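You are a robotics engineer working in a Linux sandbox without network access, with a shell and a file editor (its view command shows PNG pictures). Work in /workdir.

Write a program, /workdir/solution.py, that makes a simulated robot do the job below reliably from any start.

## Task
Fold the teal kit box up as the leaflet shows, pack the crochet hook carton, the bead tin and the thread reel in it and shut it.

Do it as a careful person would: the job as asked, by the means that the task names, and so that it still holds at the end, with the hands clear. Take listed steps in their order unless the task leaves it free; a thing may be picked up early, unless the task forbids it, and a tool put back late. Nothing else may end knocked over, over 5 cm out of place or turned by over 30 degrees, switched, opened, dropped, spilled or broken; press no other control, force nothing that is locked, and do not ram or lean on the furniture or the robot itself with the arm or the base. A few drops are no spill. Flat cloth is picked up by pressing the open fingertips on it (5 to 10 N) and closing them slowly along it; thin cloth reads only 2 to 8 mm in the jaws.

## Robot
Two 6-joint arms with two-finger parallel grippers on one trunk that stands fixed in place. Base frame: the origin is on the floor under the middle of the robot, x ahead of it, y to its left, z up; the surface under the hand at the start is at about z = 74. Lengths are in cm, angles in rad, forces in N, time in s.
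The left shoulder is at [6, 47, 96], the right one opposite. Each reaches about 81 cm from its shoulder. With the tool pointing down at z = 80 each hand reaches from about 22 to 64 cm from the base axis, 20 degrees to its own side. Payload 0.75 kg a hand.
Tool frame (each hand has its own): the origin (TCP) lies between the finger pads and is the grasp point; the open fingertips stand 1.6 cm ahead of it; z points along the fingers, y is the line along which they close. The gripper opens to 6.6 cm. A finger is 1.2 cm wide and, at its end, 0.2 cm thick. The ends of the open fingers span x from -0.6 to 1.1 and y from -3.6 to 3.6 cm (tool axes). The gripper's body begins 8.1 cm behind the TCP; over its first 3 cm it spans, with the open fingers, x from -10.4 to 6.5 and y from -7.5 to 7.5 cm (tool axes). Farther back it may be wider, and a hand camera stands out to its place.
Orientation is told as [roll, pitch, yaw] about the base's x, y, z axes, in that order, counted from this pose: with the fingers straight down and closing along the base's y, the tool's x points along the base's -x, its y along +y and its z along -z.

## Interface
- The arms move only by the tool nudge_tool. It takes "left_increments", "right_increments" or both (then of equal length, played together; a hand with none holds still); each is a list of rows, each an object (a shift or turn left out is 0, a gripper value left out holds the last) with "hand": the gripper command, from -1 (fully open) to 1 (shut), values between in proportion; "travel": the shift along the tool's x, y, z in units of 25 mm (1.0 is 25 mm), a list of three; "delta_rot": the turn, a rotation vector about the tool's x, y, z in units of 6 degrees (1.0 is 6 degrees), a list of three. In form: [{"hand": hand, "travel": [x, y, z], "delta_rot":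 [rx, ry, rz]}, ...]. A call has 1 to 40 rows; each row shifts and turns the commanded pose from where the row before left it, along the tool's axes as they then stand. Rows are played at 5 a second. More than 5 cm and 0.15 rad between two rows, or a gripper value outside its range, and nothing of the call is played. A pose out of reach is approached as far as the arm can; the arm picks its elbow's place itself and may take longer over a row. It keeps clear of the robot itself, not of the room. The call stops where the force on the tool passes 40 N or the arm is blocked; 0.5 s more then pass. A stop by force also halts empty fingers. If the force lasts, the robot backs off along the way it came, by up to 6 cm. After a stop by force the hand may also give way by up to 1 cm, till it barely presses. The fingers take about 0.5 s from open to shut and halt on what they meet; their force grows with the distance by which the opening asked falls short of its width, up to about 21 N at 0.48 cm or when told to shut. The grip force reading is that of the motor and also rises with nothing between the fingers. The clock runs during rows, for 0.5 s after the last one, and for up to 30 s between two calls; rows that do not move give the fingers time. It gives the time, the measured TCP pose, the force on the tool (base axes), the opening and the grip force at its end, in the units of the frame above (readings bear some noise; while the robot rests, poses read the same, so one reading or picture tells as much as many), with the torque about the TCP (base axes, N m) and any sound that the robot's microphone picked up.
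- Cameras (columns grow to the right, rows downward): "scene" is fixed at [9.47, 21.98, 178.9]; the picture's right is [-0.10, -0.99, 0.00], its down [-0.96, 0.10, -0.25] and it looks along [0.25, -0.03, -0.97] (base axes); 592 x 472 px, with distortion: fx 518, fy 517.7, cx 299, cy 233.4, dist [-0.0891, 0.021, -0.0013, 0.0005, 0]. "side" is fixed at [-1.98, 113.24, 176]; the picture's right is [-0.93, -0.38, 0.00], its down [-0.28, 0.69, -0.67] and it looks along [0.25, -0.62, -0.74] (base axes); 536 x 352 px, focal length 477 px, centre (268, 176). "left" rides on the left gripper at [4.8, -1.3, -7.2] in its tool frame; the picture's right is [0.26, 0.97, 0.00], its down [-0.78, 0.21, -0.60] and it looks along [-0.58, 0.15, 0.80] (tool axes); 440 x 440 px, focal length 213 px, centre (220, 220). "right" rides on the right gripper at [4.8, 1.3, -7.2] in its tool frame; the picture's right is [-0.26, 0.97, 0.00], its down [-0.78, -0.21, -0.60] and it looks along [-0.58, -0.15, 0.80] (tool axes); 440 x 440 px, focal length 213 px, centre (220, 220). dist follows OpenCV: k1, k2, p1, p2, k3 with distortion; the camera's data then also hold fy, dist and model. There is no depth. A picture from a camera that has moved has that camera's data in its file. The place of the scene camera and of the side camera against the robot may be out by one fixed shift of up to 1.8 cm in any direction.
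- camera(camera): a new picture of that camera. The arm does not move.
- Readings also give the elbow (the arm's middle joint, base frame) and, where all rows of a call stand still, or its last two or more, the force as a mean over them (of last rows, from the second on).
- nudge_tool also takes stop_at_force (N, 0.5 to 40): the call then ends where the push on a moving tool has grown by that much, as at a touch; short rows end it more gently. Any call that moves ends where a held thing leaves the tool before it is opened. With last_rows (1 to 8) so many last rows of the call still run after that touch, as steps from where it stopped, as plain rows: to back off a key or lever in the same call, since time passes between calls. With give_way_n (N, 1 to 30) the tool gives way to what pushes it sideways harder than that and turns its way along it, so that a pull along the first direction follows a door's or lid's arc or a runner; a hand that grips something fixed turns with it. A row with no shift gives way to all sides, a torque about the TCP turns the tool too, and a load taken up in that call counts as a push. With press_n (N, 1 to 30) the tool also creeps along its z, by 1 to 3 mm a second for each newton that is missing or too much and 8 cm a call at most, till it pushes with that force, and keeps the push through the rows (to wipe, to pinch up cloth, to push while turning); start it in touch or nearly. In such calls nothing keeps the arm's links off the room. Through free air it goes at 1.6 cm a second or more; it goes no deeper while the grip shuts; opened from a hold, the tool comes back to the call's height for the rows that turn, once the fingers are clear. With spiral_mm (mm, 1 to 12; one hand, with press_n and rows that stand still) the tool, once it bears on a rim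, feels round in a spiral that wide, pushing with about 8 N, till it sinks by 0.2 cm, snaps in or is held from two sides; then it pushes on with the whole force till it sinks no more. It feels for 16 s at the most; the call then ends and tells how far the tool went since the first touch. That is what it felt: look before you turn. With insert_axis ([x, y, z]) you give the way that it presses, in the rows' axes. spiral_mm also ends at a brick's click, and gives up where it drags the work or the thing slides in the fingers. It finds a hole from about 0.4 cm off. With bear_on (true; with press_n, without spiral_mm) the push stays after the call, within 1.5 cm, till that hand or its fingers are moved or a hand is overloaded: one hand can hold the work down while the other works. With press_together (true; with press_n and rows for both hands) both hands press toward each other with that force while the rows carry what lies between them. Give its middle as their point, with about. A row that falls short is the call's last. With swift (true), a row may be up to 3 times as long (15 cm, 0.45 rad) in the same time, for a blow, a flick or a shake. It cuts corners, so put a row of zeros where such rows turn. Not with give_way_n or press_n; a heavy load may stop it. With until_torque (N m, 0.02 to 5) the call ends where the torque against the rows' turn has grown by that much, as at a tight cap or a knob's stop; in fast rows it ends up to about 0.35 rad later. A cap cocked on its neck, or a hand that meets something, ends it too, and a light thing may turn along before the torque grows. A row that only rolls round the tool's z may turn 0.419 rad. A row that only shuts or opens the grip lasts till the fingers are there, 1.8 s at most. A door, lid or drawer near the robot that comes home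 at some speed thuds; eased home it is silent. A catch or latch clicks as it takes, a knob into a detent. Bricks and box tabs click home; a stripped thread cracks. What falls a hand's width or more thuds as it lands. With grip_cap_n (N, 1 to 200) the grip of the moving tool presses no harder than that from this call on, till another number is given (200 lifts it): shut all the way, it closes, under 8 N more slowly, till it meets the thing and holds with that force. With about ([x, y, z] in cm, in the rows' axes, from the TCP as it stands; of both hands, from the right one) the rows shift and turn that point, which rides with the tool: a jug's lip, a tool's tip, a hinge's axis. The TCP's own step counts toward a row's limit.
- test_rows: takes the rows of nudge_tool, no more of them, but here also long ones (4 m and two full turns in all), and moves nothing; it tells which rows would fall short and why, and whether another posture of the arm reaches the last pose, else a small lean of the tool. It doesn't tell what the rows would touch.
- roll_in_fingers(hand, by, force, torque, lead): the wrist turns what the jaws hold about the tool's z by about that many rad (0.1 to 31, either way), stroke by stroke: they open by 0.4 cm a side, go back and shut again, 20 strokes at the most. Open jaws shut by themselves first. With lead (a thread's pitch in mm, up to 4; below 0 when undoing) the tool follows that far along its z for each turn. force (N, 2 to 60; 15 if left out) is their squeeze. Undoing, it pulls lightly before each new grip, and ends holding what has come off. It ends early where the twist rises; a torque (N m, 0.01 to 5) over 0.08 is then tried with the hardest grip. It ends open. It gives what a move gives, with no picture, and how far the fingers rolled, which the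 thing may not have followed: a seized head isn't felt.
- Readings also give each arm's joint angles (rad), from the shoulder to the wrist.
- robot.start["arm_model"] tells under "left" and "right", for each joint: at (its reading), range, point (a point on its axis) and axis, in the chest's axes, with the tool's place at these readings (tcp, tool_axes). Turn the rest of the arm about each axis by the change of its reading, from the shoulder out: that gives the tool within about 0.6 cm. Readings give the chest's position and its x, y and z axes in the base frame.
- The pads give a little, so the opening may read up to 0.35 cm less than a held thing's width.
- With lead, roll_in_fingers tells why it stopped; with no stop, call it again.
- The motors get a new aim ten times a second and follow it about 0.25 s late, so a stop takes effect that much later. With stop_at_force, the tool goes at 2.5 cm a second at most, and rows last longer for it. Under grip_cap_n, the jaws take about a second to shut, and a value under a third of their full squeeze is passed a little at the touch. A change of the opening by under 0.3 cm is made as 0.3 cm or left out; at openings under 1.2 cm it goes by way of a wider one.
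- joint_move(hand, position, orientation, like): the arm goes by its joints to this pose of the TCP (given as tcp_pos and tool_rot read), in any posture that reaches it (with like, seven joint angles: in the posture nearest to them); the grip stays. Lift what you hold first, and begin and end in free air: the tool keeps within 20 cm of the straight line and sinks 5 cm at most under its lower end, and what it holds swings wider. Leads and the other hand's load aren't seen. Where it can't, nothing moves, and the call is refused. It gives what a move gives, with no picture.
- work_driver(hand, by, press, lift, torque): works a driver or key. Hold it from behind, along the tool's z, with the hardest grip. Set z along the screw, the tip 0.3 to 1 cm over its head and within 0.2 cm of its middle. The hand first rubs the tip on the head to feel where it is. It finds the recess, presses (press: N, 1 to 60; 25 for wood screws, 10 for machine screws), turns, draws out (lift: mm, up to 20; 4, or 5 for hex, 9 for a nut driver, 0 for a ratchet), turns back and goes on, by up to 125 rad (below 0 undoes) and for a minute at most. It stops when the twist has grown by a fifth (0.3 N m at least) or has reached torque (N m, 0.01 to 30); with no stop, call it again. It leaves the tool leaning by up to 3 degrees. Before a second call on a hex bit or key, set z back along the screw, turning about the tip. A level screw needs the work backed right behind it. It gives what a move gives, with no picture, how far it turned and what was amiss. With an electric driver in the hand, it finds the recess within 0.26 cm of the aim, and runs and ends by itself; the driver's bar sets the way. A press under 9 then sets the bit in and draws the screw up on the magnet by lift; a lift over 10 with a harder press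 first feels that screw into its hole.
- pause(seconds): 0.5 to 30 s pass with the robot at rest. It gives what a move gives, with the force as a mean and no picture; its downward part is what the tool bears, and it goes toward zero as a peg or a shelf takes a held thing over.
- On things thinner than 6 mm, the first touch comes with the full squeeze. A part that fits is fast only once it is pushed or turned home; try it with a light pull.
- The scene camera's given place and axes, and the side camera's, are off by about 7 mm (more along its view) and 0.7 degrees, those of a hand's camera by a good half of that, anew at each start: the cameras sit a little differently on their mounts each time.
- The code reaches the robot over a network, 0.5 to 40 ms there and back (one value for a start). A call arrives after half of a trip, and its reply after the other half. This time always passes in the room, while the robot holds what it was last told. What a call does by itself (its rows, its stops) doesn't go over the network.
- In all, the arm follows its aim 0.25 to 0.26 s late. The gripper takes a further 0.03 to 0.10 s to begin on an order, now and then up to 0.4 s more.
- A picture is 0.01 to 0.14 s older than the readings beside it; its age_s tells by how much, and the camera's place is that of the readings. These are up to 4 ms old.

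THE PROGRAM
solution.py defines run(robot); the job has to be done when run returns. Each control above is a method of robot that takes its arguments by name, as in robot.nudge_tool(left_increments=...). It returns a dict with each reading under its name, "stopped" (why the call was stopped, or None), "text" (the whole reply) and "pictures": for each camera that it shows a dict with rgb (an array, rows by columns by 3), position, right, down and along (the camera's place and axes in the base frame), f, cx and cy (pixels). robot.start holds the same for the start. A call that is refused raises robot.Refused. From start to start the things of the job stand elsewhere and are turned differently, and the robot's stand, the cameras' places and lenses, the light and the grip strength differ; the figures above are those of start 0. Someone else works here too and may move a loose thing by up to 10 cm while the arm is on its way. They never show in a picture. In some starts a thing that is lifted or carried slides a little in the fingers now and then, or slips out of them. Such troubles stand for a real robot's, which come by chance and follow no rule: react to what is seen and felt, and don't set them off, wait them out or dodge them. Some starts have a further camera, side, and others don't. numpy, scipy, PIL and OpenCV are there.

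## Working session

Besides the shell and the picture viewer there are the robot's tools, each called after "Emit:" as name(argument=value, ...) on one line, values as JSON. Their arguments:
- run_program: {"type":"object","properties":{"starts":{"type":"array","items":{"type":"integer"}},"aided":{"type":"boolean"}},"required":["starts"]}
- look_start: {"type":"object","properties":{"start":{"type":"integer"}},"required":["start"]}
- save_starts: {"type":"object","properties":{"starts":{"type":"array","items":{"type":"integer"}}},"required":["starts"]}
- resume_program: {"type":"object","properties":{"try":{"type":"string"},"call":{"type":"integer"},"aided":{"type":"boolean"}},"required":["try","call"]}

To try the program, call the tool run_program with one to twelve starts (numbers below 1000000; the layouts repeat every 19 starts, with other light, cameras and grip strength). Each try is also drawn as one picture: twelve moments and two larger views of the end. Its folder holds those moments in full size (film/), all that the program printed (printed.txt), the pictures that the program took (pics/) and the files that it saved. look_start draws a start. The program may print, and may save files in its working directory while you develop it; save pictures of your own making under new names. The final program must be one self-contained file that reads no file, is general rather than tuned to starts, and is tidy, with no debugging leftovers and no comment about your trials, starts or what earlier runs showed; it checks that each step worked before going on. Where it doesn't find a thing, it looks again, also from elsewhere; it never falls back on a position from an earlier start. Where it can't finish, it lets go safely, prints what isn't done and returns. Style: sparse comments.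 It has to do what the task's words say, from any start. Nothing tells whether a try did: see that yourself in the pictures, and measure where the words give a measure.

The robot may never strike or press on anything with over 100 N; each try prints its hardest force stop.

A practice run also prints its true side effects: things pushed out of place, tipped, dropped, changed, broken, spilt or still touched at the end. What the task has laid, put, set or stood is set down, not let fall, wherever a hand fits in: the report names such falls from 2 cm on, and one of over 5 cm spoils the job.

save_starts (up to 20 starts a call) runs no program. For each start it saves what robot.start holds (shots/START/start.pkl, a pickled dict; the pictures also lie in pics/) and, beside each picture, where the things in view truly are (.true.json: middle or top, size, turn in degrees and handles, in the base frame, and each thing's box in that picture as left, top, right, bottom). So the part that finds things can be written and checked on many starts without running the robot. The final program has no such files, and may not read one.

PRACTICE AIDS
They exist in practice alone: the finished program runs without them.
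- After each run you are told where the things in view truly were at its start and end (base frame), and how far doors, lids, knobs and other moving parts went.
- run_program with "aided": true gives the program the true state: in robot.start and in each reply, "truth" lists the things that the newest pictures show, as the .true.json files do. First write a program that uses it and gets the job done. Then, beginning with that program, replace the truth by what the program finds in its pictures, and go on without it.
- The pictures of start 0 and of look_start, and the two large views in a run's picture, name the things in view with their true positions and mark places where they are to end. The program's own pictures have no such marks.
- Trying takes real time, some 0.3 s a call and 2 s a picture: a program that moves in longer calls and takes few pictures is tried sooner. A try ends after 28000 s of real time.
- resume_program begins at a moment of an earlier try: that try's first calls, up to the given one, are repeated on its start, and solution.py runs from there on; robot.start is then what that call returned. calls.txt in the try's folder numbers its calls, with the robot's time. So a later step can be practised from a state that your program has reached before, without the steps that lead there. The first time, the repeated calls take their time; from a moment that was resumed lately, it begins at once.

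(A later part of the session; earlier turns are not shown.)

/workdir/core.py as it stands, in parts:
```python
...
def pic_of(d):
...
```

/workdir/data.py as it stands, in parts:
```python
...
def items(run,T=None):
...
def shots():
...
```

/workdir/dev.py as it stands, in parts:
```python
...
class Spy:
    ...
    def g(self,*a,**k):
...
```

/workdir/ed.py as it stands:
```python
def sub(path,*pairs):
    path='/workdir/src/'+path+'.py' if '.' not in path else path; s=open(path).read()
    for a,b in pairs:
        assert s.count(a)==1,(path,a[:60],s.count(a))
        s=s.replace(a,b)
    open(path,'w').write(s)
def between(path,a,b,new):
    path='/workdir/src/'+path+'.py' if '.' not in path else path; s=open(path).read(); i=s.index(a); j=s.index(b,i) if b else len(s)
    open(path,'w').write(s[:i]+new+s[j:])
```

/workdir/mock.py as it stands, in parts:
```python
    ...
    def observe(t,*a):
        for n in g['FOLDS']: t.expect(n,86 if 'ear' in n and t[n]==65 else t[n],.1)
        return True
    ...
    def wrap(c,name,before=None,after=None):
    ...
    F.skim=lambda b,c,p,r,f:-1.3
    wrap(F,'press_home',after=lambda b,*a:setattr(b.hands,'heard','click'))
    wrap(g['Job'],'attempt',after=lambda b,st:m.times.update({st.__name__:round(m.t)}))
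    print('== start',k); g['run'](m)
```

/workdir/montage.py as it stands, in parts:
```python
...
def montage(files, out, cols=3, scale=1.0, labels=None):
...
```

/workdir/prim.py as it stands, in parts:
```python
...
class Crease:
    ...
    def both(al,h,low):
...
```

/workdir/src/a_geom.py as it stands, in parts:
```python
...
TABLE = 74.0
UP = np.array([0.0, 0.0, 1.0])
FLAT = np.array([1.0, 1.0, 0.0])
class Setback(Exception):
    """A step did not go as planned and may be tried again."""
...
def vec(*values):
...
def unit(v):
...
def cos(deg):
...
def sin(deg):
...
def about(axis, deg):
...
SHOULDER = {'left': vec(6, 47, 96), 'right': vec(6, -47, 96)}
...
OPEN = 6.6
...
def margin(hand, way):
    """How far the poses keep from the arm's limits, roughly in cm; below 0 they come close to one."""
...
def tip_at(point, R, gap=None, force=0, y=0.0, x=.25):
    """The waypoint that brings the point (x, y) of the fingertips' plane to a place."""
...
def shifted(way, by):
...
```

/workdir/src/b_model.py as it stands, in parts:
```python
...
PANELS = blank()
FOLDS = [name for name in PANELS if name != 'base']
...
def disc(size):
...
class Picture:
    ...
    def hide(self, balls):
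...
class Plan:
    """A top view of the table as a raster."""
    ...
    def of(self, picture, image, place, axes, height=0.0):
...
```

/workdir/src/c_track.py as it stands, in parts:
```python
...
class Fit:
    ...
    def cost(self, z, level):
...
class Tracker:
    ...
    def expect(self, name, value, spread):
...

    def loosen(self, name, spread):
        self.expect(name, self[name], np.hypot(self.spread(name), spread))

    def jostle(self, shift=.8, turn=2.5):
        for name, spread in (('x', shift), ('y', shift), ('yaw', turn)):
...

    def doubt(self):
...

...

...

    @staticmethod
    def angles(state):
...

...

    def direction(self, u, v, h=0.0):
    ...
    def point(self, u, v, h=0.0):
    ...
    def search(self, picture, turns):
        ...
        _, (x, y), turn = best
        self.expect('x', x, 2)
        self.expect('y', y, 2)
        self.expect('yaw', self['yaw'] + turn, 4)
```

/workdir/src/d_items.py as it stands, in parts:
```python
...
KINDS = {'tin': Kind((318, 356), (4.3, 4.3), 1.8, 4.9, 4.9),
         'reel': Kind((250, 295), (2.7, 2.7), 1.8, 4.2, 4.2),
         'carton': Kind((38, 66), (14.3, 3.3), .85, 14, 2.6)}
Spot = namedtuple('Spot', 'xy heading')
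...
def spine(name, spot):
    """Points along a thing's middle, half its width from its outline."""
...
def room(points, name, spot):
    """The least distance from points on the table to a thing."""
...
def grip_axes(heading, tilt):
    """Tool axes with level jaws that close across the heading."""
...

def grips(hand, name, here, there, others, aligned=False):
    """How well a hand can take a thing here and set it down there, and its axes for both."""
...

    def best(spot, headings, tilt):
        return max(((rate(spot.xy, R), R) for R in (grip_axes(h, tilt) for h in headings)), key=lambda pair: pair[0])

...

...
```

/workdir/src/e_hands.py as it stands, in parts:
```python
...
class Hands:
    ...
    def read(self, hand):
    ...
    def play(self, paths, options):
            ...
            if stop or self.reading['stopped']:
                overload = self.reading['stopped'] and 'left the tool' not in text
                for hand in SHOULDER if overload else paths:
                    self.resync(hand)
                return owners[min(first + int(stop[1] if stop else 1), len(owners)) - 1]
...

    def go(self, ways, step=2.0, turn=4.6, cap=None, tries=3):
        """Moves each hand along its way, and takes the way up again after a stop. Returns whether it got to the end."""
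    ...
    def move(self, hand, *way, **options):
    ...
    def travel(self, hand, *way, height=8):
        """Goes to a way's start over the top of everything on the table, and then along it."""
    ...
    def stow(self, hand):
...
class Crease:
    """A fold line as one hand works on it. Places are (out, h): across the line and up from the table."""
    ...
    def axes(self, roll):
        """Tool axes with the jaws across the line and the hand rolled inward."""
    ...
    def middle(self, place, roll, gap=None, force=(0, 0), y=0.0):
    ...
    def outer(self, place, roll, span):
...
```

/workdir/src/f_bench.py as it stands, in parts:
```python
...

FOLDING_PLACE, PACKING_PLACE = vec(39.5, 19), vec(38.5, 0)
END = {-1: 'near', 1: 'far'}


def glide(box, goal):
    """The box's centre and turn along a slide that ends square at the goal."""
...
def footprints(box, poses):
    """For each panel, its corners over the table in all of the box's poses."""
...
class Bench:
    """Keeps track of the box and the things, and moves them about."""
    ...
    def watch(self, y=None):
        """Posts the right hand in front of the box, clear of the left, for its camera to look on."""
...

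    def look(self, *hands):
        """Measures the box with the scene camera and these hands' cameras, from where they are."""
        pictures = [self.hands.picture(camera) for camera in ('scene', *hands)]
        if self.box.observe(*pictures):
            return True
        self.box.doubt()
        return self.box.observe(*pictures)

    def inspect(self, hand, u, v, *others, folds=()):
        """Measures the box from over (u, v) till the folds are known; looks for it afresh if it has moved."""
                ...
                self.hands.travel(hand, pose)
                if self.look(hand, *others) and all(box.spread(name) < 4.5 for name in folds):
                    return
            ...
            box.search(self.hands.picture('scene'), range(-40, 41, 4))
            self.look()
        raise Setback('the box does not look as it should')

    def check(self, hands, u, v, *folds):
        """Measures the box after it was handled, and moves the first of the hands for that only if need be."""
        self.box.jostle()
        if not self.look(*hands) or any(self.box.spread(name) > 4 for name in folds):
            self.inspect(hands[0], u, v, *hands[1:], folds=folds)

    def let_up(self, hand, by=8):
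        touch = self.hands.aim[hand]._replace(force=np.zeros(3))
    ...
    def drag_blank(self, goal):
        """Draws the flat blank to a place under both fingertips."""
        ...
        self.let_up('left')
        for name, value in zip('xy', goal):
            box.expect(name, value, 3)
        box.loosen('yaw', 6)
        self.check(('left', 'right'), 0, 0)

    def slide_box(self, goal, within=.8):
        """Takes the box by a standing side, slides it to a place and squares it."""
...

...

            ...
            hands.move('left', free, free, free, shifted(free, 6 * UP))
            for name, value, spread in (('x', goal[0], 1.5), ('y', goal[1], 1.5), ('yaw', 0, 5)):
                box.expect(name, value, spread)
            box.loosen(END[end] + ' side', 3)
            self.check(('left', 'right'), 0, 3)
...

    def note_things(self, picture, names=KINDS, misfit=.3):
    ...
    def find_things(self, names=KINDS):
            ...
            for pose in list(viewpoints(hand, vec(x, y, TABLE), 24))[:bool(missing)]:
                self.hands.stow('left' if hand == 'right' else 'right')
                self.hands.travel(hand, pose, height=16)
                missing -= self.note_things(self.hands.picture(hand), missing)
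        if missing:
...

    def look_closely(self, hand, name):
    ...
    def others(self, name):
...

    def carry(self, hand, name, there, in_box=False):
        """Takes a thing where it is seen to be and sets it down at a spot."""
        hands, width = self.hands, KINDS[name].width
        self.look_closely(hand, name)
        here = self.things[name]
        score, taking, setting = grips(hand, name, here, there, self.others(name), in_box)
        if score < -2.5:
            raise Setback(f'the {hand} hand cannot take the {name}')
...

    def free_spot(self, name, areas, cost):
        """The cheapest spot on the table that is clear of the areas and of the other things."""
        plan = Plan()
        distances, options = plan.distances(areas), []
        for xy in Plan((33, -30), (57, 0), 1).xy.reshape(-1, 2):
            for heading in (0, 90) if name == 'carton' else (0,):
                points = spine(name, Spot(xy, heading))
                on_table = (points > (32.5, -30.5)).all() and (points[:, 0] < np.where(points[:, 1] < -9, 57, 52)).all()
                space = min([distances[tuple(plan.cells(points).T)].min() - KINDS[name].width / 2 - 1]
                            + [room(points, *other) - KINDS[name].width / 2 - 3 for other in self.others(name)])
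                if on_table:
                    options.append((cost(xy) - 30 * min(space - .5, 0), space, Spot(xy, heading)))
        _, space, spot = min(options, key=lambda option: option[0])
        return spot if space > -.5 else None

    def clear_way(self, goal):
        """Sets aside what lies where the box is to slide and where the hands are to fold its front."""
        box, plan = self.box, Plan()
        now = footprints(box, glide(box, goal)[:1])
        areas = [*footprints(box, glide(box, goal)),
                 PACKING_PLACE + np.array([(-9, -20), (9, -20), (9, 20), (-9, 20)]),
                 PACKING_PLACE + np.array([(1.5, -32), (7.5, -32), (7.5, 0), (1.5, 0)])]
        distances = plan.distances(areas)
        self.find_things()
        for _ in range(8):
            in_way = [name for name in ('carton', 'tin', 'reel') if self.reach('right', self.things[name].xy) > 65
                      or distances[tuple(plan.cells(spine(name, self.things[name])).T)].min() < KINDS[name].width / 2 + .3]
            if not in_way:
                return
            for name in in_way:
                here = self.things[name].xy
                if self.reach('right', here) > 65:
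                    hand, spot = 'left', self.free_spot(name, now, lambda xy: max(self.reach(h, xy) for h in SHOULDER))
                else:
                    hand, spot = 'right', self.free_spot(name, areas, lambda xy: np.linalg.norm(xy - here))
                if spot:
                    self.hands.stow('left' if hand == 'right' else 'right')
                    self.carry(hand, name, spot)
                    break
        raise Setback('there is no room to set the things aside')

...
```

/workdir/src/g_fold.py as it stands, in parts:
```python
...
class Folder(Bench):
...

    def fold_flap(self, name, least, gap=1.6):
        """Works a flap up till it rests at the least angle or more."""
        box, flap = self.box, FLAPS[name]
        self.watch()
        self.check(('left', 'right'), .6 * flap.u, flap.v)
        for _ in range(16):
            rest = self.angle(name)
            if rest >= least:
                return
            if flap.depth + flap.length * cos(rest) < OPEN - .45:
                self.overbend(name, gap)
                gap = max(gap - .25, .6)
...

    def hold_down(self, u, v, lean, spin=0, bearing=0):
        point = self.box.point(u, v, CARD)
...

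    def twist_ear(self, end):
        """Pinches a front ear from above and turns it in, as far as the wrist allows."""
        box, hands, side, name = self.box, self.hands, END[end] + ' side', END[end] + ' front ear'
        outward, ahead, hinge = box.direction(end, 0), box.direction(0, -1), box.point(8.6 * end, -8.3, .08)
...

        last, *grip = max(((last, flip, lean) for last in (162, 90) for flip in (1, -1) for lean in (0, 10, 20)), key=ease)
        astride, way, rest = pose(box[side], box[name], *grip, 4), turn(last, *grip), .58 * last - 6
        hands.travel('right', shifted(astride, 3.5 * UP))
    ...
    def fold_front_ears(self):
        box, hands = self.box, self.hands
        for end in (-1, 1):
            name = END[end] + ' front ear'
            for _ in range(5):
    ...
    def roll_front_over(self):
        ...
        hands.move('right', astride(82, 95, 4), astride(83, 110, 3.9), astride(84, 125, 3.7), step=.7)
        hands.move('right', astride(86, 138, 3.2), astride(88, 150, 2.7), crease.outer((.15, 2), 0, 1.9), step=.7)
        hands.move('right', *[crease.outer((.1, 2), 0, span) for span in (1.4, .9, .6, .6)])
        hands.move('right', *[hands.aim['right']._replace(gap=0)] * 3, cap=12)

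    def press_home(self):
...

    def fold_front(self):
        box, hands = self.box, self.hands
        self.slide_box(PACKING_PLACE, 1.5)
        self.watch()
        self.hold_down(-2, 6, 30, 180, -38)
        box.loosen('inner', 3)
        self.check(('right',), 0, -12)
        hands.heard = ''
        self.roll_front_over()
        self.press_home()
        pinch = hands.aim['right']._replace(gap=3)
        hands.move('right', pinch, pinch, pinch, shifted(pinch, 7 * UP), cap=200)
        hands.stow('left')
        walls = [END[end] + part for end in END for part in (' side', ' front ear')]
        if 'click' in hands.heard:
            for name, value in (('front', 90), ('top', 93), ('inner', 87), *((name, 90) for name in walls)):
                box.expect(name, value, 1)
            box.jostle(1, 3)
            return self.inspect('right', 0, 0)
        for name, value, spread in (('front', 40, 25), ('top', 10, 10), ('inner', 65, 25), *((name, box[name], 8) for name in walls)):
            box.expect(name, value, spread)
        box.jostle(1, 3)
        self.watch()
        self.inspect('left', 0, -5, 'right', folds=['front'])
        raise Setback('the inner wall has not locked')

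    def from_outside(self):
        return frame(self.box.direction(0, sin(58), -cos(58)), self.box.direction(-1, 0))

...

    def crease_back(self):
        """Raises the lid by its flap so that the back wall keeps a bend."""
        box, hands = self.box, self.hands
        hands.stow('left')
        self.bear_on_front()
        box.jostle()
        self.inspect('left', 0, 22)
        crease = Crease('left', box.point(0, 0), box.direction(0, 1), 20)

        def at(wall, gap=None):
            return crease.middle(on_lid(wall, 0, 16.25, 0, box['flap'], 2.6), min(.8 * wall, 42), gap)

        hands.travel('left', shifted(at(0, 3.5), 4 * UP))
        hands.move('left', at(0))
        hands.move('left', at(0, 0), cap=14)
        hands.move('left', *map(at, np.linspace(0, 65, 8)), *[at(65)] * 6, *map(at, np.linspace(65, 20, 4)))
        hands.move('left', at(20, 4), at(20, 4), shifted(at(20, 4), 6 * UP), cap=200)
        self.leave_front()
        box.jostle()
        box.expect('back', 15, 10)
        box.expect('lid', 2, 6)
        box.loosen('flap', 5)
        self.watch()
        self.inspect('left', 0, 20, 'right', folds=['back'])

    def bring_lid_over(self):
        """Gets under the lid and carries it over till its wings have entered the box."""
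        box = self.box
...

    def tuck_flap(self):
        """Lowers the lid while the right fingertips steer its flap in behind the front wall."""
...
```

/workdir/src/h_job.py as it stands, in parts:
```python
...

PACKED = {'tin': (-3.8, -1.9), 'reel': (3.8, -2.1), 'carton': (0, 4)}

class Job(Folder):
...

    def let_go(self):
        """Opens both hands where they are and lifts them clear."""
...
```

```bash
cd /workdir && python3 - <<'E'
from ed import sub,between
sub('e_hands',('''                overload = self.reading['stopped'] and 'left the tool' not in text
                for hand in SHOULDER if overload else paths:
''','''                for hand in SHOULDER if self.reading['stopped'] else paths:
'''))
# ---- grips against a relief of the table
between('d_items','def grips(','    def best(spot','''def hand_points(gap):
    """Points on the outside of the fingers and on the underside of the gripper, in tool axes."""
    points = [(.25 + a * wide, side * (gap / 2 + b * thick), z) for side in (-1, 1) for a in (-1, 0, 1) for b in (0, 1)
              for z, wide, thick in ((1.6, .6, .2), (0, 1.2, .9), (-1.6, 1.8, 1.6), (-3.4, 2.5, 2.3))]
    for xs, ys, z in (((-2.8, 2.3), (-7.7, -4, 0, 4, 7.7), -7), ((-10.5, -8, -5.5), (-2.3, 0, 2.3), -9.6), ((4.4, 6.6), (-2.3, 0, 2.3), -6.4)):
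        points += [(x, y, z) for x in xs for y in ys]
    return np.array(points)


class Relief(Plan):
    """How high the box, the other things and the robot's platform stand, with a narrow and with a wide berth."""

    def __init__(self, box, others):
        super().__init__(per_cm=4)
        heights = np.float32(25 * (self.xy[..., 0] < 19.3))
        shapes = [(box.point(0, 0)[:2] + corners[:, :2] @ about(UP, box['yaw'])[:2, :2].T, corners[:, 2].max(), .3)
                  for corners in box.corners() if corners[:, 2].max() > 1]
        shapes += [(spine(name, spot)[[0, -1]], 1.9, KINDS[name].width) for name, spot in others]
        for points, height, width in sorted(shapes, key=lambda shape: shape[1]):
            cells = self.cells(points)[:, ::-1].copy()
            cv2.fillConvexPoly(heights, cells, height)
            cv2.polylines(heights, [cells], True, height, int(width * self.per_cm))
        self.layers = [cv2.dilate(heights, disc(size)) for size in (3, 9)]

    def crowding(self, points):
        cells, h = tuple(self.cells(points[:, :2]).T), points[:, 2] - TABLE
        return sum(weight * ((layer[cells] > 0) & (h < layer[cells] + more)).any()
                   for layer, more, weight in zip(self.layers, (0, .8), (1.5, .4)))


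def grips(hand, name, here, there, relief):
    """How well a hand can take a thing here and set it down there, and its axes for both."""
    def rate(spot, R):
        ways = [tip_at(vec(*spot.xy, TABLE + h), R) for h in (.5, 7)]
        points = ways[0].p + hand_points(KINDS[name].width + (1.7 if spot is here else 1)) @ R.T
        return min(margin(hand, ways), .5) - relief.crowding(points) + .05 * R[:, 0] @ unit((SHOULDER[hand] - ways[0].p) * FLAT)

''')
s=open('src/d_items.py').read(); s=s[:s.index('    def best(spot')]+'''    def best(spot, tilt):
        headings = spot.heading + np.arange(0, 360, 180 if name == 'carton' else 22.5)
        return max(((rate(spot, R), R) for R in (grip_axes(h, tilt) for h in headings)), key=lambda pair: pair[0])

    options = []
    for tilt in (0, 10, -10, 20, -20, 30, -30, 40):
        taking, setting = best(here, tilt), best(there, tilt)
        options.append((taking[0] + setting[0] - 1 - .008 * abs(tilt), taking[1], setting[1]))
    return max(options, key=lambda option: option[0])
'''
open('src/d_items.py','w').write(s)
sub('f_bench',('vec(39.5, 19), vec(38.5, 0)','vec(39.5, 19), vec(38.5, -1.5)'),
('''    def look(self, *hands):
        """Measures the box with the scene camera and these hands' cameras, from where they are."""
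        pictures = [self.hands.picture(camera) for camera in ('scene', *hands)]
        if self.box.observe(*pictures):
            return True
        self.box.doubt()
        return self.box.observe(*pictures)
''','''    def look(self, *hands, guesses=()):
        """Measures the box with the scene camera and these hands' cameras, from where they are.

        Each guess gives angles and spreads for some folds; the first one that fits holds.
        """
        box, pictures = self.box, [self.hands.picture(camera) for camera in ('scene', *hands)]
        for picture in pictures:
            picture.hide([(vec(*xy, TABLE + 1), KINDS[name].width / 2 + .5)
                          for name, spot in self.things.items() for xy in spine(name, spot)])
        for doubtful in (False, True):
            for guess in guesses or [{}]:
                box.guess(guess)
                if doubtful:
                    box.doubt()
                if box.observe(*pictures):
                    return True
        return False
'''),
('''    def check(self, hands, u, v, *folds):''','''    def check(self, hands, u, v, *folds, guesses=()):'''),
('''        self.box.jostle()
        if not self.look(*hands) or any(self.box.spread(name) > 4 for name in folds):
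            self.inspect(hands[0], u, v, *hands[1:], folds=folds)
''','''        self.box.jostle()
        seen = self.look(*hands, guesses=guesses)
        if not seen or any(self.box.spread(name) > 4 for name in folds):
            self.inspect(hands[0], u, v, *hands[1:], folds=folds, guesses=() if seen else guesses)
'''),
('def inspect(self, hand, u, v, *others, folds=()):','def inspect(self, hand, u, v, *others, folds=(), guesses=()):'),
('''                if self.look(hand, *others) and all(''','''                if self.look(hand, *others, guesses=guesses) and all('''),
('''            self.look()
''','''            self.look(guesses=guesses)
'''),
('''    def carry(self, hand, name, there, in_box=False):''','''    def grip(self, hand, name, there):
        return grips(hand, name, self.things[name], there, Relief(self.box, self.others(name)))

    def carry(self, hand, name, there, in_box=False):'''),
('''grips(hand, name, here, there, self.others(name), in_box)
        if score < -2.5:''','''self.grip(hand, name, there)
        if score < -5:'''),
('''                on_table = (points > (32.5, -30.5)).all() and (points[:, 0] < np.where(points[:, 1] < -9, 57, 52)).all()
''','''                on_table = (points > (32.5, -30.5)).all() and (points[:, 0] < np.where(points[:, 1] < -9, 57, 52)).all()
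'''),
('''        areas = [*footprints(box, glide(box, goal)),
                 PACKING_PLACE + np.array([(-9, -20), (9, -20), (9, 20), (-9, 20)]),
                 PACKING_PLACE + np.array([(1.5, -32), (7.5, -32), (7.5, 0), (1.5, 0)])]
''','''        areas = [*footprints(box, glide(box, goal)), *WORKING_ROOM]
        if box['near side'] < 10:
            areas += footprints(box, [(centre, about(UP, box['yaw'])) for centre, _ in glide(box, goal)])
'''),
("if self.reach('right', self.things[name].xy) > 65\n","if self.reach('right', self.things[name].xy) > 61\n"),
('''                    hand, spot = 'right', self.free_spot(name, areas, lambda xy: np.linalg.norm(xy - here))
''','''                    hand, spot = 'right', self.spot_at_hand(name, areas)
'''),
('''    def clear_way(self, goal):''','''    def spot_at_hand(self, name, areas):
        here = self.things[name].xy
        return self.free_spot(name, areas, lambda xy: np.linalg.norm(xy - here) + 30 * max(self.reach('right', xy) - 58, 0))

    def clear_way(self, goal):'''),
("END = {-1: 'near', 1: 'far'}\n","""WORKING_ROOM = [PACKING_PLACE + np.array([(u0, v0), (u1, v0), (u1, 20), (u0, 20)])
                for u0, u1, v0 in ((-9, 9, -20), (-11, 12, -9), (1.5, 7.5, -32))]
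END = {-1: 'near', 1: 'far'}
"""),
('''        for name, value in zip('xy', goal):
            box.expect(name, value, 3)
        box.loosen('yaw', 6)
''','''        box.guess({'x': (goal[0], 3), 'y': (goal[1], 3), 'yaw': (box['yaw'], 6)})
'''),
('''            for name, value, spread in (('x', goal[0], 1.5), ('y', goal[1], 1.5), ('yaw', 0, 5)):
                box.expect(name, value, spread)
''','''            box.guess({'x': (goal[0], 1.5), 'y': (goal[1], 1.5), 'yaw': (0, 5)})
'''))
sub('c_track',('''    def loosen(self''','''    def guess(self, values):
        for name, (value, spread) in values.items():
            self.expect(name, value, spread)

    def loosen(self'''),('def jostle(self, shift=.8, turn=2.5)','def jostle(self, shift=1.1, turn=2.5)'),
('''        self.expect('x', x, 2)
        self.expect('y', y, 2)
        self.expect('yaw', self['yaw'] + turn, 4)
''','''        self.guess({'x': (x, 2), 'y': (y, 2), 'yaw': (self['yaw'] + turn, 4)})
'''))
between('g_fold','    def fold_flap(','    def hold_down(','''    def fold_flap(self, name, least, place, gap=1.6):
        """Works a flap up till it rests at the least angle or more. Each stroke drags the box, so it is put back."""
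        box, flap = self.box, FLAPS[name]
        self.watch()
        self.check(('left', 'right'), .6 * flap.u, flap.v)
        for _ in range(16):
            if self.angle(name) >= least:
                return
            if max(box['near side'], box['far side']) > 60:
                self.slide_box(place, 2.6)
            rest = self.angle(name)
            if flap.depth + flap.length * cos(rest) < OPEN - .45:
                self.overbend(name, gap)
                gap = max(gap - .25, .6)
                box.expect(name, box[name] + 6, 12)
            else:
                self.lever_up(name)
                box.expect(name, box[name] + 15, 25)
            box.guess({ear: (box[ear] - 10, 12) for ear in FOLDS if PANELS[ear].parent == name and rest > 36})
            self.check(('left', 'right'), .6 * flap.u, flap.v, name)
        raise Setback(f'the {name} does not stay up')

''')
sub('g_fold',('''        last, *grip = max(((last, flip, lean) for last in (162, 90) for flip in (1, -1) for lean in (0, 10, 20)), key=ease)
''','''        plans = [(last, flip, lean) for last in (162, 90) if last > box[name] + 60 for flip in (1, -1) for lean in (0, 10, 20, 30)]
        last, *grip = plan = max(plans, key=ease)
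        if ease(plan) < -50:
            raise Setback(f'the {name} is out of reach')
'''),('''        box, hands = self.box, self.hands
        for end in (-1, 1):
            name = END[end] + ' front ear\'''','''        box, hands = self.box, self.hands
        self.slide_box(PACKING_PLACE)
        for end in (-1, 1):
            name = END[end] + ' front ear\''''),
('''        self.watch()
        self.let_up('left')

    def roll_front_over(self):
        """One finger raises the front wall while the other bends the inner wall over the ears and down."""
        box, hands = self.box, self.hands
        crease, bend = Crease('right', box.point(4.5, -8.45), box.direction(0, -1)), self.angle('inner')
''','''        self.watch()
        if 'left' in hands.pressing:
            self.let_up('left')

    def roll_front_over(self, crease):
        """One finger raises the front wall while the other bends the inner wall over the ears and down."""
        box, hands, bend = self.box, self.hands, self.angle('inner')
'''),
('''        hands.move('right', astride(86, 138, 3.2), astride(88, 150, 2.7), crease.outer((.15, 2), 0, 1.9), step=.7)
        hands.move('right', *[crease.outer((.1, 2), 0, span) for span in (1.4, .9, .6, .6)])
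        hands.move('right', *[hands.aim['right']._replace(gap=0)] * 3, cap=12)
''','''        hands.move('right', astride(86, 138, 3.2), astride(88, 150, 2.7), crease.outer((.15, 2), 0, 1.9), step=.7)
'''))
between('g_fold','    def fold_front(self):','    def from_outside(','''    def fold_front(self):
        box, hands = self.box, self.hands
        self.slide_box(PACKING_PLACE, 1.5)
        self.watch()
        self.hold_down(-2, 6, 30, 180, -38)
        box.loosen('inner', 3)
        self.check(('right',), 0, -12)
        crease, hands.heard = Crease('right', box.point(4.5, -8.45), box.direction(0, -1)), ''
        if box['front'] < 70:
            self.roll_front_over(crease)
        else:
            hands.travel('right', crease.outer((2, 7.5), 0, OPEN))
            hands.move('right', crease.outer((2, 2.3), 0, OPEN), crease.outer((.15, 2), 0, 1.9), step=.7)
        hands.move('right', *[crease.outer((.1, 2), 0, span) for span in (1.4, .9, .6, .6)])
        hands.move('right', *[hands.aim['right']._replace(gap=0)] * 3, cap=12)
        self.press_home()
        pinch = hands.aim['right']._replace(gap=3)
        hands.move('right', pinch, pinch, pinch, shifted(pinch, 7 * UP), cap=200)
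        hands.stow('left')
        self.watch()
        walls = [END[end] + part for end in END for part in (' side', ' front ear')]
        locked = {'front': (90, 1), 'top': (93, 1), 'inner': (87, 1), **{name: (90, 1) for name in walls}}
        sprung = {'front': (45, 25), 'top': (15, 10), 'inner': (65, 25), **{name: (box[name], 8) for name in walls}}
        self.check(('right',), 0, -5, 'front', guesses=[locked] if 'click' in hands.heard else [locked, sprung])
        if 'click' not in hands.heard:
            raise Setback('the inner wall has not locked')

''')
between('g_fold','    def crease_back(self):','    def bring_lid_over(','''    def crease_back(self):
        """Raises the lid by its flap so that the back wall keeps a bend."""
        box, hands = self.box, self.hands
        self.slide_box(PACKING_PLACE, 2)
        hands.stow('left')
        self.bear_on_front()
        box.jostle()
        self.inspect('left', 0, 22)
        crease, first = Crease('left', box.point(0, 0), box.direction(0, 1), 20), box['back']

        def at(wall, gap=None):
            return crease.middle(on_lid(wall, box['lid'], 16.25, 0, box['flap'], 2.6), min(.8 * wall, 42), gap)

        hands.travel('left', shifted(at(first, 3.5), 4 * UP))
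        hands.move('left', at(first))
        hands.move('left', at(first, 0), cap=14)
        hands.move('left', *map(at, np.linspace(first, 65, 8)), *[at(65)] * 6, *map(at, np.linspace(65, 20, 4)))
        hands.move('left', at(20, 4), at(20, 4), shifted(at(20, 4), 6 * UP), cap=200)
        self.leave_front()
        box.jostle()
        box.guess({'back': (14, 8), 'lid': (4, 6), 'flap': (box['flap'], 5)})
        self.watch()
        self.inspect('left', 0, 20, 'right', folds=['back'])
        if box['back'] + .75 * box['lid'] < 10:
            raise Setback('the back wall does not stay up')

''')
s=open('src/g_fold.py').read(); s=s[:s.index('    def tuck_flap(self):')]+'''    def on_top(self, lid):
        """The shut left fingers on the lid, over the middle of the box."""
        crease = Crease('left', self.box.point(0, 0), self.box.direction(0, 1))
        return crease.middle((1, 5.55 + 7.45 * cos(lid) / sin(lid)), -55, 0)

    def tuck_flap(self):
        """Lowers the lid while the right fingertips steer its flap in behind the front wall."""
        box, hands = self.box, self.hands

        def flap_at(lid, flap, down=2.9):
            v, h = on_lid(90, lid, 16.25, 0, flap, down)
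            return tip_at(box.point(0, v - .15, h), self.from_outside(), 4, x=-.3)

        hands.move('right', flap_at(68, 25, 5.5))
        hands.move('left', self.on_top(68), step=.5)
        box.jostle(.7, 2)
        self.look('right', guesses=[{'back': (90, 1), 'lid': (67, 4), 'flap': (76, 6)}])
        hands.move('right', *[flap_at(68, flap) for flap in (50, 70, 90, 112)], step=.7)
        hands.go({'left': [self.on_top(lid) for lid in (71, 74, 77, 80)],
                  'right': [flap_at(71, 112), flap_at(74, 112, 2.8), flap_at(77, 110, 2.4), flap_at(80, 106, 1.8)]})
        hands.move('right', flap_at(80, 20, 3), flap_at(70, 10, 7))
        hands.move('left', self.on_top(85), self.on_top(89), step=.5)
        hands.move('left', self.on_top(80), shifted(self.on_top(80), box.direction(0, 4, 9)))

    def shut(self):
        box, hands = self.box, self.hands
        hands.stow('left')
        if box['back'] < 70:
            self.bear_on_front()
            box.jostle()
            self.inspect('left', 0, 15)
            self.bring_lid_over()
            hands.move('left', self.on_top(60), self.on_top(63), step=.5)
            self.leave_front()
        else:
            hands.travel('right', tip_at(box.point(0, -14, 8), self.from_outside(), 4))
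            hands.travel('left', self.on_top(min(box['lid'], 63) - 10))
            hands.move('left', self.on_top(63), step=.5)
        self.tuck_flap()
        hands.stow('left')
        self.watch()
        self.check(('right',), 0, -4, 'lid', guesses=[{'back': (88, 2), 'lid': (80, 16), 'flap': (85, 5)},
                                                     {'back': (40, 20), 'lid': (25, 20), 'flap': (80, 5)}])
        if box['back'] + box['lid'] < 173:
            raise Setback('the lid does not stay shut')
'''
open('src/g_fold.py','w').write(s)
between('h_job','PACKED = ','    def let_go(','''PACKED = {'tin': (-3.8, -2), 'reel': (3.8, -2.2), 'carton': (0, 3.5)}


class Job(Folder):
    def make_room(self):
        self.clear_way(FOLDING_PLACE)

    def fold_sides(self):
        box = self.box
        if max(box['near side'], box['far side']) < 10 and (box['x'] > 42.5 or self.crease('near side').pitch > 10):
            self.watch()
            self.drag_blank(FOLDING_PLACE + (1, 0))
        for name in sorted(('near side', 'far side'), reverse=box.point(-8.6, 1)[0] > 30):
            self.fold_flap(name, 85, FOLDING_PLACE)

    def crease_inner_wall(self):
        self.fold_flap('inner', 17, FOLDING_PLACE)

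    def make_room_in_front(self):
        self.clear_way(PACKING_PLACE)

    def fold_wings(self):
        for name in ('near wing', 'far wing'):
            self.fold_flap(name, 86, PACKING_PLACE, 1.3)

    def fold_lid_flap(self):
        self.fold_flap('flap', 76, PACKING_PLACE)

    def place_of(self, name):
        return Spot(self.box.point(*PACKED[name])[:2], self.box['yaw'])

    def is_packed(self, name):
        """Whether a thing lies in its place, clear of where the flap and the wings come down."""
        spot, place = self.things[name], self.place_of(name)
        off = np.abs((spot.xy - place.xy) @ about(UP, place.heading)[:2, :2])
        if name == 'carton':
            return (off < (.7, 1.3)).all() and abs(sin(spot.heading - place.heading)) < .18
        return (off < 1.2).all()

    def put_in(self, name):
        if self.grip('right', name, self.place_of(name))[0] < -1.5 and self.reach('right', self.things[name].xy) > 61:
            self.carry('right', name, self.spot_at_hand(name, WORKING_ROOM[1:2]))
        self.carry('right', name, self.place_of(name), in_box=True)

    def pack(self):
        for _ in range(10):
            self.hands.stow('left')
            self.box.jostle(.5, 1.5)
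            self.inspect('right', 0, 0)
            unseen = set(PACKED) - self.note_things(self.hands.picture('right'), filter(self.is_packed, PACKED), .2)
            for name in filter(self.is_packed, unseen):
                self.look_closely('right', name)
            loose = [name for name in PACKED if not self.is_packed(name)]
            if not loose:
                return
            try:
                self.put_in(loose[0])
            except Setback:
                self.let_go()
        raise Setback('the things are not all in the box')

    STEPS = (('find the blank', Bench.calibrate), ('make room', make_room), ('fold the sides', fold_sides),
             ('crease the inner wall', crease_inner_wall), ('make room in front', make_room_in_front),
             ('fold the front ears', Folder.fold_front_ears), ('lock the front wall', Folder.fold_front),
             ('fold the back ears', Folder.fold_back_ears), ('fold the wings', fold_wings), ('fold the flap', fold_lid_flap),
             ('raise the back wall', Folder.crease_back), ('pack the things', pack), ('shut the lid', Folder.shut))

''')
sub('h_job',("filter(self.is_packed, PACKED), .2)","PACKED, .2)"))
sub('f_bench',('''        for _ in range(8):
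            in_way''','''        for _ in range(9):
            in_way'''))
sub('/workdir/mock.py',("t.expect(n,86 if 'ear' in n and t[n]==65 else t[n],.1)","t.expect(n,86 if 'ear' in n and t[n]==65 else 92 if n=='lid' and t[n]==80 else t[n],.1)"),
("    wrap(F,'press_home'","    oldgrips=g['grips']\n    def grips(h,n,a,b,r):\n        o=oldgrips(h,n,a,b,r); print('%s%s(%.0f %.0f)>(%.0f %.0f)s%.1ft%.0f '%(h[0],n[0],*a.xy,*b.xy,o[0],np.degrees(np.arccos(-o[1][2,2]))),end='') if b.xy[1]<-8 or b.xy[0]>45 or o[0]<-.3 else 0; return o\n    g['grips']=grips\n    wrap(F,'press_home'"))
E
./mk.py net=1 && (time python3 mock.py 0 1 2 3 4 5 6 7 8 9 > /tmp/m1.txt & python3 mock.py 10 11 12 13 14 15 16 17 18 >/tmp/m2.txt; wait) 2>&1 | head; cat /tmp/m1.txt /tmp/m2.txt | grep -v '^$' | sed -E 's/0@0.*calls/ calls/' | tr '\n' ' ' | sed 's/== start/\n/g' | cut -c1-420; rm -f log.pkl marks.pkl trace.txt looks.pkl
```

```text
1813 lines

real	0m49.837s
user	0m48.552s
sys	0m0.612s

 0 rc(38 -12)>(51 -19)s0.0t0 rt(30 -0)>(33 -26)s0.1t0 rr(33 -1)>(56 -30)s0.1t0 rt(33 -26)>(35 -4)s-0.3t0 rt(33 -26)>(35 -4)s-0.3t0 rc(51 -19)>(38 2)s-0.5t20 rc(51 -19)>(38 2)s-0.5t20  calls 423 6s 
 1 rc(33 -21)>(51 -21)s0.1t0 rt(35 -11)>(35 -26)s0.1t0 rr(45 -8)>(56 -30)s0.1t0 rt(35 -26)>(35 -4)s-0.3t0 rt(35 -26)>(35 -4)s-0.3t0 rc(51 -21)>(38 2)s-0.5t20 rc(51 -21)>(38 2)s-0.5t20  calls 413 4s 
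 2 rc(49 -27)>(51 -24)s0.1t0 rt(43 -17)>(36 -26)s0.1t0 Stopped, as there is no room to set the things aside. Not done: make room, fold the sides, crease the inner wall, make room in front, fold the front ears, lock the front wall, fold the back ears, fold the wings, fold the flap, raise the back wall, pack the things, shut the lid.  calls 64 2s 
 3 rc(36 -20)>(51 -20)s0.1t0 rt(30 -11)>(33 -26)s0.1t0 rr(38 -9)>(56 -30)s0.1t0 rt(33 -26)>(35 -4)s-0.3t0 rt(33 -26)>(35 -4)s-0.3t0 rc(51 -20)>(38 2)s-0.5t20 rc(51 -20)>(38 2)s-0.5t20  calls 414 5s 
 4 rc(40 -15)>(51 -19)s0.1t0 rt(33 -1)>(33 -26)s0.1t0 rr(47 -2)>(56 -30)s-0.1t20 rt(33 -26)>(35 -4)s-0.3t0 rt(33 -26)>(35 -4)s-0.3t0 rc(51 -19)>(38 2)s-0.5t20 rc(51 -19)>(38 2)s-0.5t20  calls 420 5s 
 5 rc(41 -34)>(50 -24)s0.1t0 rt(34 -22)>(34 -26)s0.1t0 rt(34 -26)>(35 -4)s-0.3t0 rt(34 -26)>(35 -4)s-0.3t0 rc(50 -24)>(38 2)s-0.5t20 rc(50 -24)>(38 2)s-0.5t20  calls 404 5s 
 6 rc(40 -19)>(51 -19)s0.1t0 rt(29 -2)>(33 -26)s0.1t0 rr(39 -5)>(56 -30)s0.1t0 rt(33 -26)>(35 -4)s-0.3t0 rt(33 -26)>(35 -4)s-0.3t0 rc(51 -19)>(38 2)s-0.5t20 rc(51 -19)>(38 2)s-0.5t20  calls 414 5s 
 7 rc(50 -17)>(51 -19)s0.1t0 rt(37 -11)>(36 -26)s0.1t0 rr(51 -6)>(56 -30)s-0.1t20 rt(36 -26)>(35 -4)s-0.3t0 rt(36 -26)>(35 -4)s-0.3t0 rc(51 -19)>(38 2)s-0.5t20 rc(51 -19)>(38 2)s-0.5t20  calls 409 5s 
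 8 rc(45 -15)>(51 -19)s0.1t0 rt(29 -9)>(33 -26)s0.1t0 rr(33 -1)>(56 -30)s0.1t0 rt(33 -26)>(35 -4)s-0.3t0 rt(33 -26)>(35 -4)s-0.3t0 rc(51 -19)>(38 2)s-0.5t20 rc(51 -19)>(38 2)s-0.5t20  calls 409 5s 
 9 rc(39 -11)>(51 -19)s0.1t0 rt(39 -2)>(36 -26)s0.1t0 rr(33 -1)>(56 -30)s0.1t0 rt(36 -26)>(35 -4)s-0.3t0 rt(36 -26)>(35 -4)s-0.3t0 rc(51 -19)>(38 2)s-0.5t20 rc(51 -19)>(38 2)s-0.5t20  calls 431 6s 
 10 rc(46 -18)>(51 -19)s0.1t0 rt(31 -8)>(33 -26)s0.1t0 rr(50 -5)>(56 -30)s-0.1t20 rt(33 -26)>(35 -4)s-0.3t0 rt(33 -26)>(35 -4)s-0.3t0 rc(51 -19)>(38 2)s-0.5t20 rc(51 -19)>(38 2)s-0.5t20  calls 420 5s 
 11 rc(45 -16)>(51 -19)s0.1t0 rt(25 -7)>(33 -26)s-0.1t20 rr(40 -7)>(56 -30)s0.1t0 rt(33 -26)>(35 -4)s-0.3t0 rt(33 -26)>(35 -4)s-0.3t0 rc(51 -19)>(38 2)s-0.5t20 rc(51 -19)>(38 2)s-0.5t20  calls 419 5s 
 12 rc(38 -15)>(51 -19)s0.1t0 rt(33 -7)>(33 -26)s0.1t0 rr(40 -7)>(56 -30)s0.1t0 rt(33 -26)>(35 -4)s-0.3t0 rt(33 -26)>(35 -4)s-0.3t0 rc(51 -19)>(38 2)s-0.5t20 rc(51 -19)>(38 2)s-0.5t20  calls 414 4s 
 13 rc(42 -16)>(51 -19)s0.1t0 rt(32 -7)>(33 -26)s0.1t0 rr(52 -4)>(56 -30)s-0.1t20 rt(33 -26)>(35 -4)s-0.3t0 rt(33 -26)>(35 -4)s-0.3t0 rc(51 -19)>(38 2)s-0.5t20 rc(51 -19)>(38 2)s-0.5t20  calls 413 5s 
 14 rc(45 -18)>(51 -21)s0.1t0 rt(27 -6)>(33 -26)s0.0t10 rr(50 -8)>(56 -30)s0.0t10 rt(33 -26)>(35 -4)s-0.3t0 rt(33 -26)>(35 -4)s-0.3t0 rc(51 -21)>(38 2)s-0.5t20 rc(51 -21)>(38 2)s-0.5t20  calls 414 5s 
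 15 rc(43 -19)>(51 -19)s0.1t0 rt(30 0)>(33 -26)s0.1t0 rr(39 -8)>(56 -30)s0.1t0 rt(33 -26)>(35 -4)s-0.3t0 rt(33 -26)>(35 -4)s-0.3t0 rc(51 -19)>(38 2)s-0.5t20 rc(51 -19)>(38 2)s-0.5t20  calls 421 5s 
 16 rc(39 -12)>(51 -19)s0.1t0 rt(31 -2)>(33 -26)s0.1t0 rr(33 -1)>(56 -30)s0.1t0 rt(33 -26)>(35 -4)s-0.3t0 rt(33 -26)>(35 -4)s-0.3t0 rc(51 -19)>(38 2)s-0.5t20 rc(51 -19)>(38 2)s-0.5t20  calls 431 6s 
 17 rc(42 -21)>(51 -21)s0.1t0 rt(31 -11)>(33 -26)s0.1t0 rr(40 -3)>(56 -30)s0.1t0 rt(33 -26)>(35 -4)s-0.3t0 rt(33 -26)>(35 -4)s-0.3t0 rc(51 -21)>(38 2)s-0.5t20 rc(51 -21)>(38 2)s-0.5t20  calls 416 5s 
 18 rc(33 -16)>(51 -19)s0.1t0 rt(30 -5)>(33 -26)s0.1t0 rr(44 -12)>(56 -30)s0.1t0 rt(33 -26)>(35 -4)s-0.3t0 rt(33 -26)>(35 -4)s-0.3t0 rc(51 -19)>(38 2)s-0.5t20 rc(51 -19)>(38 2)s-0.5t20  calls 413 5s 
```

```bash
cd /workdir && python3 - <<'E'
from core import *
from montage import montage
S={-d['run']:d for d in data.shots() if d['cam']=='scene'}
ims=[]
for k in sorted(S):
    p=pic_of(S[k]); plan=Plan((15,-50),(85,15),4); im=plan.of(p,p.rgb[...,::-1].copy(),p.place,p.axes)
    a,b=plan.cells(vec(30,-33))[::-1],plan.cells(vec(63,-10))[::-1]; cv2.rectangle(im,a.tolist(),b.tolist(),(0,0,255))
    ims.append(im[::-1,::-1].copy())
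montage(ims,'v/m.png',7,1.0,list(map(str,sorted(S))))
E
```

```text
(no output)
```

View /workdir/v/m.png

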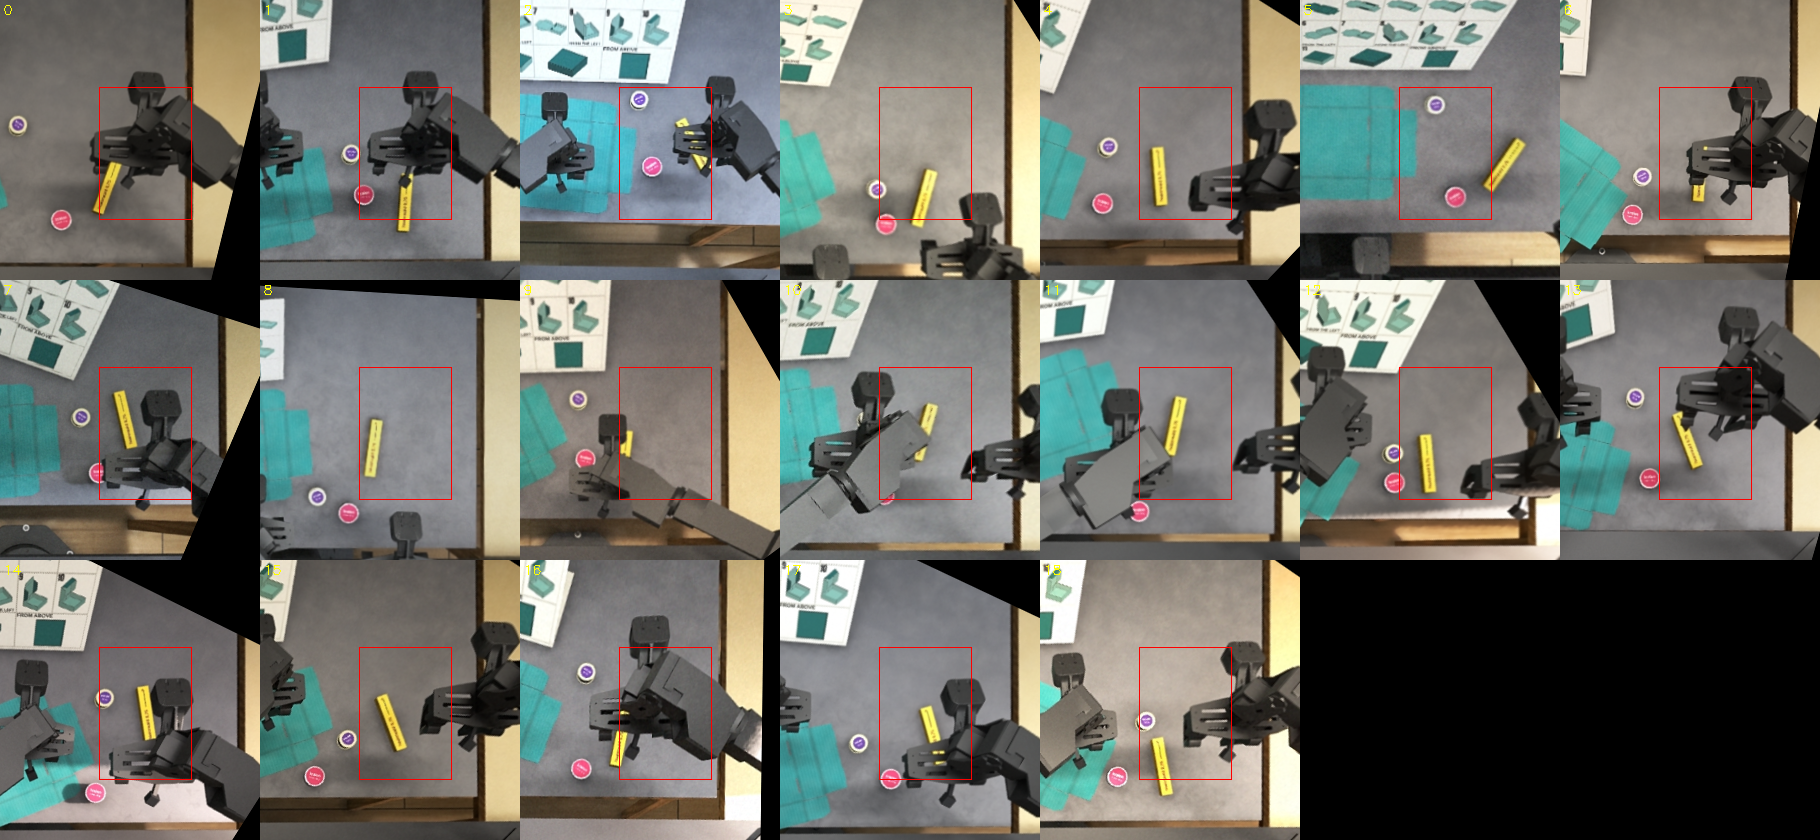

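```bash
cd /workdir && python3 - <<'E'
from ed import sub,between
between('f_bench','    def free_spot(','    @staticmethod','''    def free_spot(self, name, areas, cost):
        """The cheapest spot on the table that is clear of the areas and of the other things, or None."""
        plan, radius = Plan(), KINDS[name].width / 2
        distances, options = plan.distances(areas), []
        for xy in Plan((33, -28), (59, 0), 1).xy.reshape(-1, 2):
            for heading in (0, 90) if name == 'carton' else (0,):
                points = spine(name, Spot(xy, heading))
                if (points > (32.5, -28.5)).all() and (points[:, 0] < np.where(points[:, 1] < -14, 58.5, 52)).all():
                    space = min(distances[tuple(plan.cells(points).T)].min() - 1,
                                *[room(points, *other) - 3 for other in self.others(name)]) - radius
                    options.append((cost(xy) - 30 * min(space - .5, 0), space, Spot(xy, heading)))
        _, space, spot = min(options, key=lambda option: option[0])
        return spot if space > -.5 else None

    def spot_at_hand(self, name, areas):
        here = self.things[name].xy
        return self.free_spot(name, areas, lambda xy: np.linalg.norm(xy - here) + 5 * max(self.reach('right', xy) - 57, 0))

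    def clear_way(self, goal):
        """Sets aside what lies where the box is to slide, where the hands are to work, or too far for the right hand."""
        box, plan = self.box, Plan()
        poses = glide(box, goal)
        areas = footprints(box, poses) + WORKING_ROOM
        if box['near side'] < 10:
            areas += footprints(box, [(centre, poses[0][1]) for centre, _ in poses])
        distances = plan.distances(areas)

        def in_way(name, farthest):
            nearest = distances[tuple(plan.cells(spine(name, self.things[name])).T)].min()
            return nearest < KINDS[name].width / 2 + .3 or self.reach('right', self.things[name].xy) > farthest

        self.find_things()
        for name in ('carton', 'tin', 'reel') * 3:
            if self.reach('right', self.things[name].xy) > 65:
                spot = self.free_spot(name, footprints(box, poses[:1]), lambda xy: max(self.reach(hand, xy) for hand in SHOULDER))
                if spot:
                    self.carry('left', name, spot)
            spot = in_way(name, 61) and self.spot_at_hand(name, areas)
            if spot:
                self.carry('right', name, spot)
        if any(in_way(name, 65) for name in KINDS):
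            raise Setback('there is no room to set the things aside')

''')
sub('f_bench',('''        self.look_closely(hand, name)
        here =''','''        hands.stow('left' if hand == 'right' else 'right')
        self.look_closely(hand, name)
        here ='''))
sub('h_job',('''        if self.grip('right', name, self.place_of(name))[0] < -1.5 and self.reach('right', self.things[name].xy) > 61:
            self.carry('right', name, self.spot_at_hand(name, WORKING_ROOM[1:2]))
''','''        if self.reach('right', self.things[name].xy) > 61 and self.grip('right', name, self.place_of(name))[0] < -1.5:
            spot = self.spot_at_hand(name, WORKING_ROOM[1:2])
            if spot:
                self.carry('right', name, spot)
'''))
sub('/workdir/mock.py',(" if b.xy[1]<-8 or b.xy[0]>45 or o[0]<-.3 else 0"," if b.xy[1]<-8 or h=='left' or o[0]<-.6 else 0"))
E
./mk.py net=1 && (python3 mock.py 0 1 2 3 4 5 6 7 8 9 > /tmp/m1.txt & python3 mock.py 10 11 12 13 14 15 16 17 18 >/tmp/m2.txt; wait) 2>&1 | head; cat /tmp/m1.txt /tmp/m2.txt | grep -v '^$' | sed -E 's/0@0.*calls/ calls/' | tr '\n' ' ' | sed 's/== start/\n/g' | cut -c1-220; rm -f log.pkl marks.pkl trace.txt looks.pkl
```

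```text
1814 lines

 0 rc(38 -12)>(51 -19)s0.0t0 rt(30 -0)>(33 -26)s0.1t0 lr(53 10)>(33 -1)s0.0t10 rr(33 -1)>(58 -24)s0.0t10  calls 423 6s 
 1 rc(33 -21)>(51 -21)s0.1t0 rt(35 -11)>(35 -26)s0.1t0 rr(45 -8)>(58 -24)s0.0t10  calls 413 5s 
 2 rc(49 -27)>(51 -22)s0.1t0 rt(43 -17)>(36 -26)s0.1t0 rr(60 -14)>(58 -24)s-0.1t20  calls 412 5s 
 3 rc(36 -20)>(51 -20)s0.1t0 rt(30 -11)>(33 -26)s0.1t0 rr(38 -9)>(58 -24)s0.0t10  calls 414 5s 
 4 rc(40 -15)>(51 -19)s0.1t0 rt(33 -1)>(33 -26)s0.1t0 rr(47 -2)>(58 -24)s-0.1t20  calls 420 5s 
 5 rc(41 -34)>(50 -22)s0.1t0 rt(34 -22)>(34 -26)s0.1t0  calls 404 5s 
 6 rc(40 -19)>(51 -19)s0.1t0 rt(29 -2)>(33 -26)s0.1t0 rr(39 -5)>(58 -24)s0.0t10  calls 414 5s 
 7 rc(50 -17)>(51 -19)s0.1t0 rt(37 -11)>(36 -26)s0.1t0 rr(51 -6)>(58 -24)s-0.1t20  calls 409 5s 
 8 rc(45 -15)>(51 -19)s0.1t0 rt(29 -9)>(33 -26)s0.1t0 rr(33 -1)>(58 -24)s0.0t10  calls 409 5s 
 9 rc(39 -11)>(51 -19)s0.1t0 rt(39 -2)>(36 -26)s0.1t0 lr(54 -0)>(33 -1)s-0.2t40 rr(33 -1)>(58 -24)s0.0t10  calls 431 6s 
 10 rc(46 -18)>(51 -19)s0.1t0 rt(31 -8)>(33 -26)s0.1t0 rr(50 -5)>(58 -24)s-0.1t20  calls 420 5s 
 11 rc(45 -16)>(51 -19)s0.1t0 rt(25 -7)>(33 -26)s-0.1t20 rr(40 -7)>(58 -24)s0.0t10  calls 419 5s 
 12 rc(38 -15)>(51 -19)s0.1t0 rt(33 -7)>(33 -26)s0.1t0 rr(40 -7)>(58 -24)s0.0t10  calls 414 5s 
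 13 rc(42 -16)>(51 -19)s0.1t0 rt(32 -7)>(33 -26)s0.1t0 rr(52 -4)>(58 -24)s-0.1t20  calls 413 5s 
 14 rc(45 -18)>(51 -21)s0.1t0 rt(27 -6)>(33 -26)s0.0t10 rr(50 -8)>(58 -24)s0.0t10  calls 414 5s 
 15 rc(43 -19)>(51 -19)s0.1t0 rt(30 0)>(33 -26)s0.1t0 rr(39 -8)>(58 -24)s0.0t10  calls 421 5s 
 16 rc(39 -12)>(51 -19)s0.1t0 rt(31 -2)>(33 -26)s0.1t0 lr(54 -3)>(33 -1)s-0.2t40 rr(33 -1)>(58 -24)s0.0t10  calls 431 5s 
 17 rc(42 -21)>(51 -21)s0.1t0 rt(31 -11)>(33 -26)s0.1t0 rr(40 -3)>(58 -24)s0.0t10  calls 416 5s 
 18 rc(33 -16)>(51 -19)s0.1t0 rt(30 -5)>(33 -26)s0.1t0 rr(44 -12)>(58 -24)s0.0t10  calls 413 5s 
```

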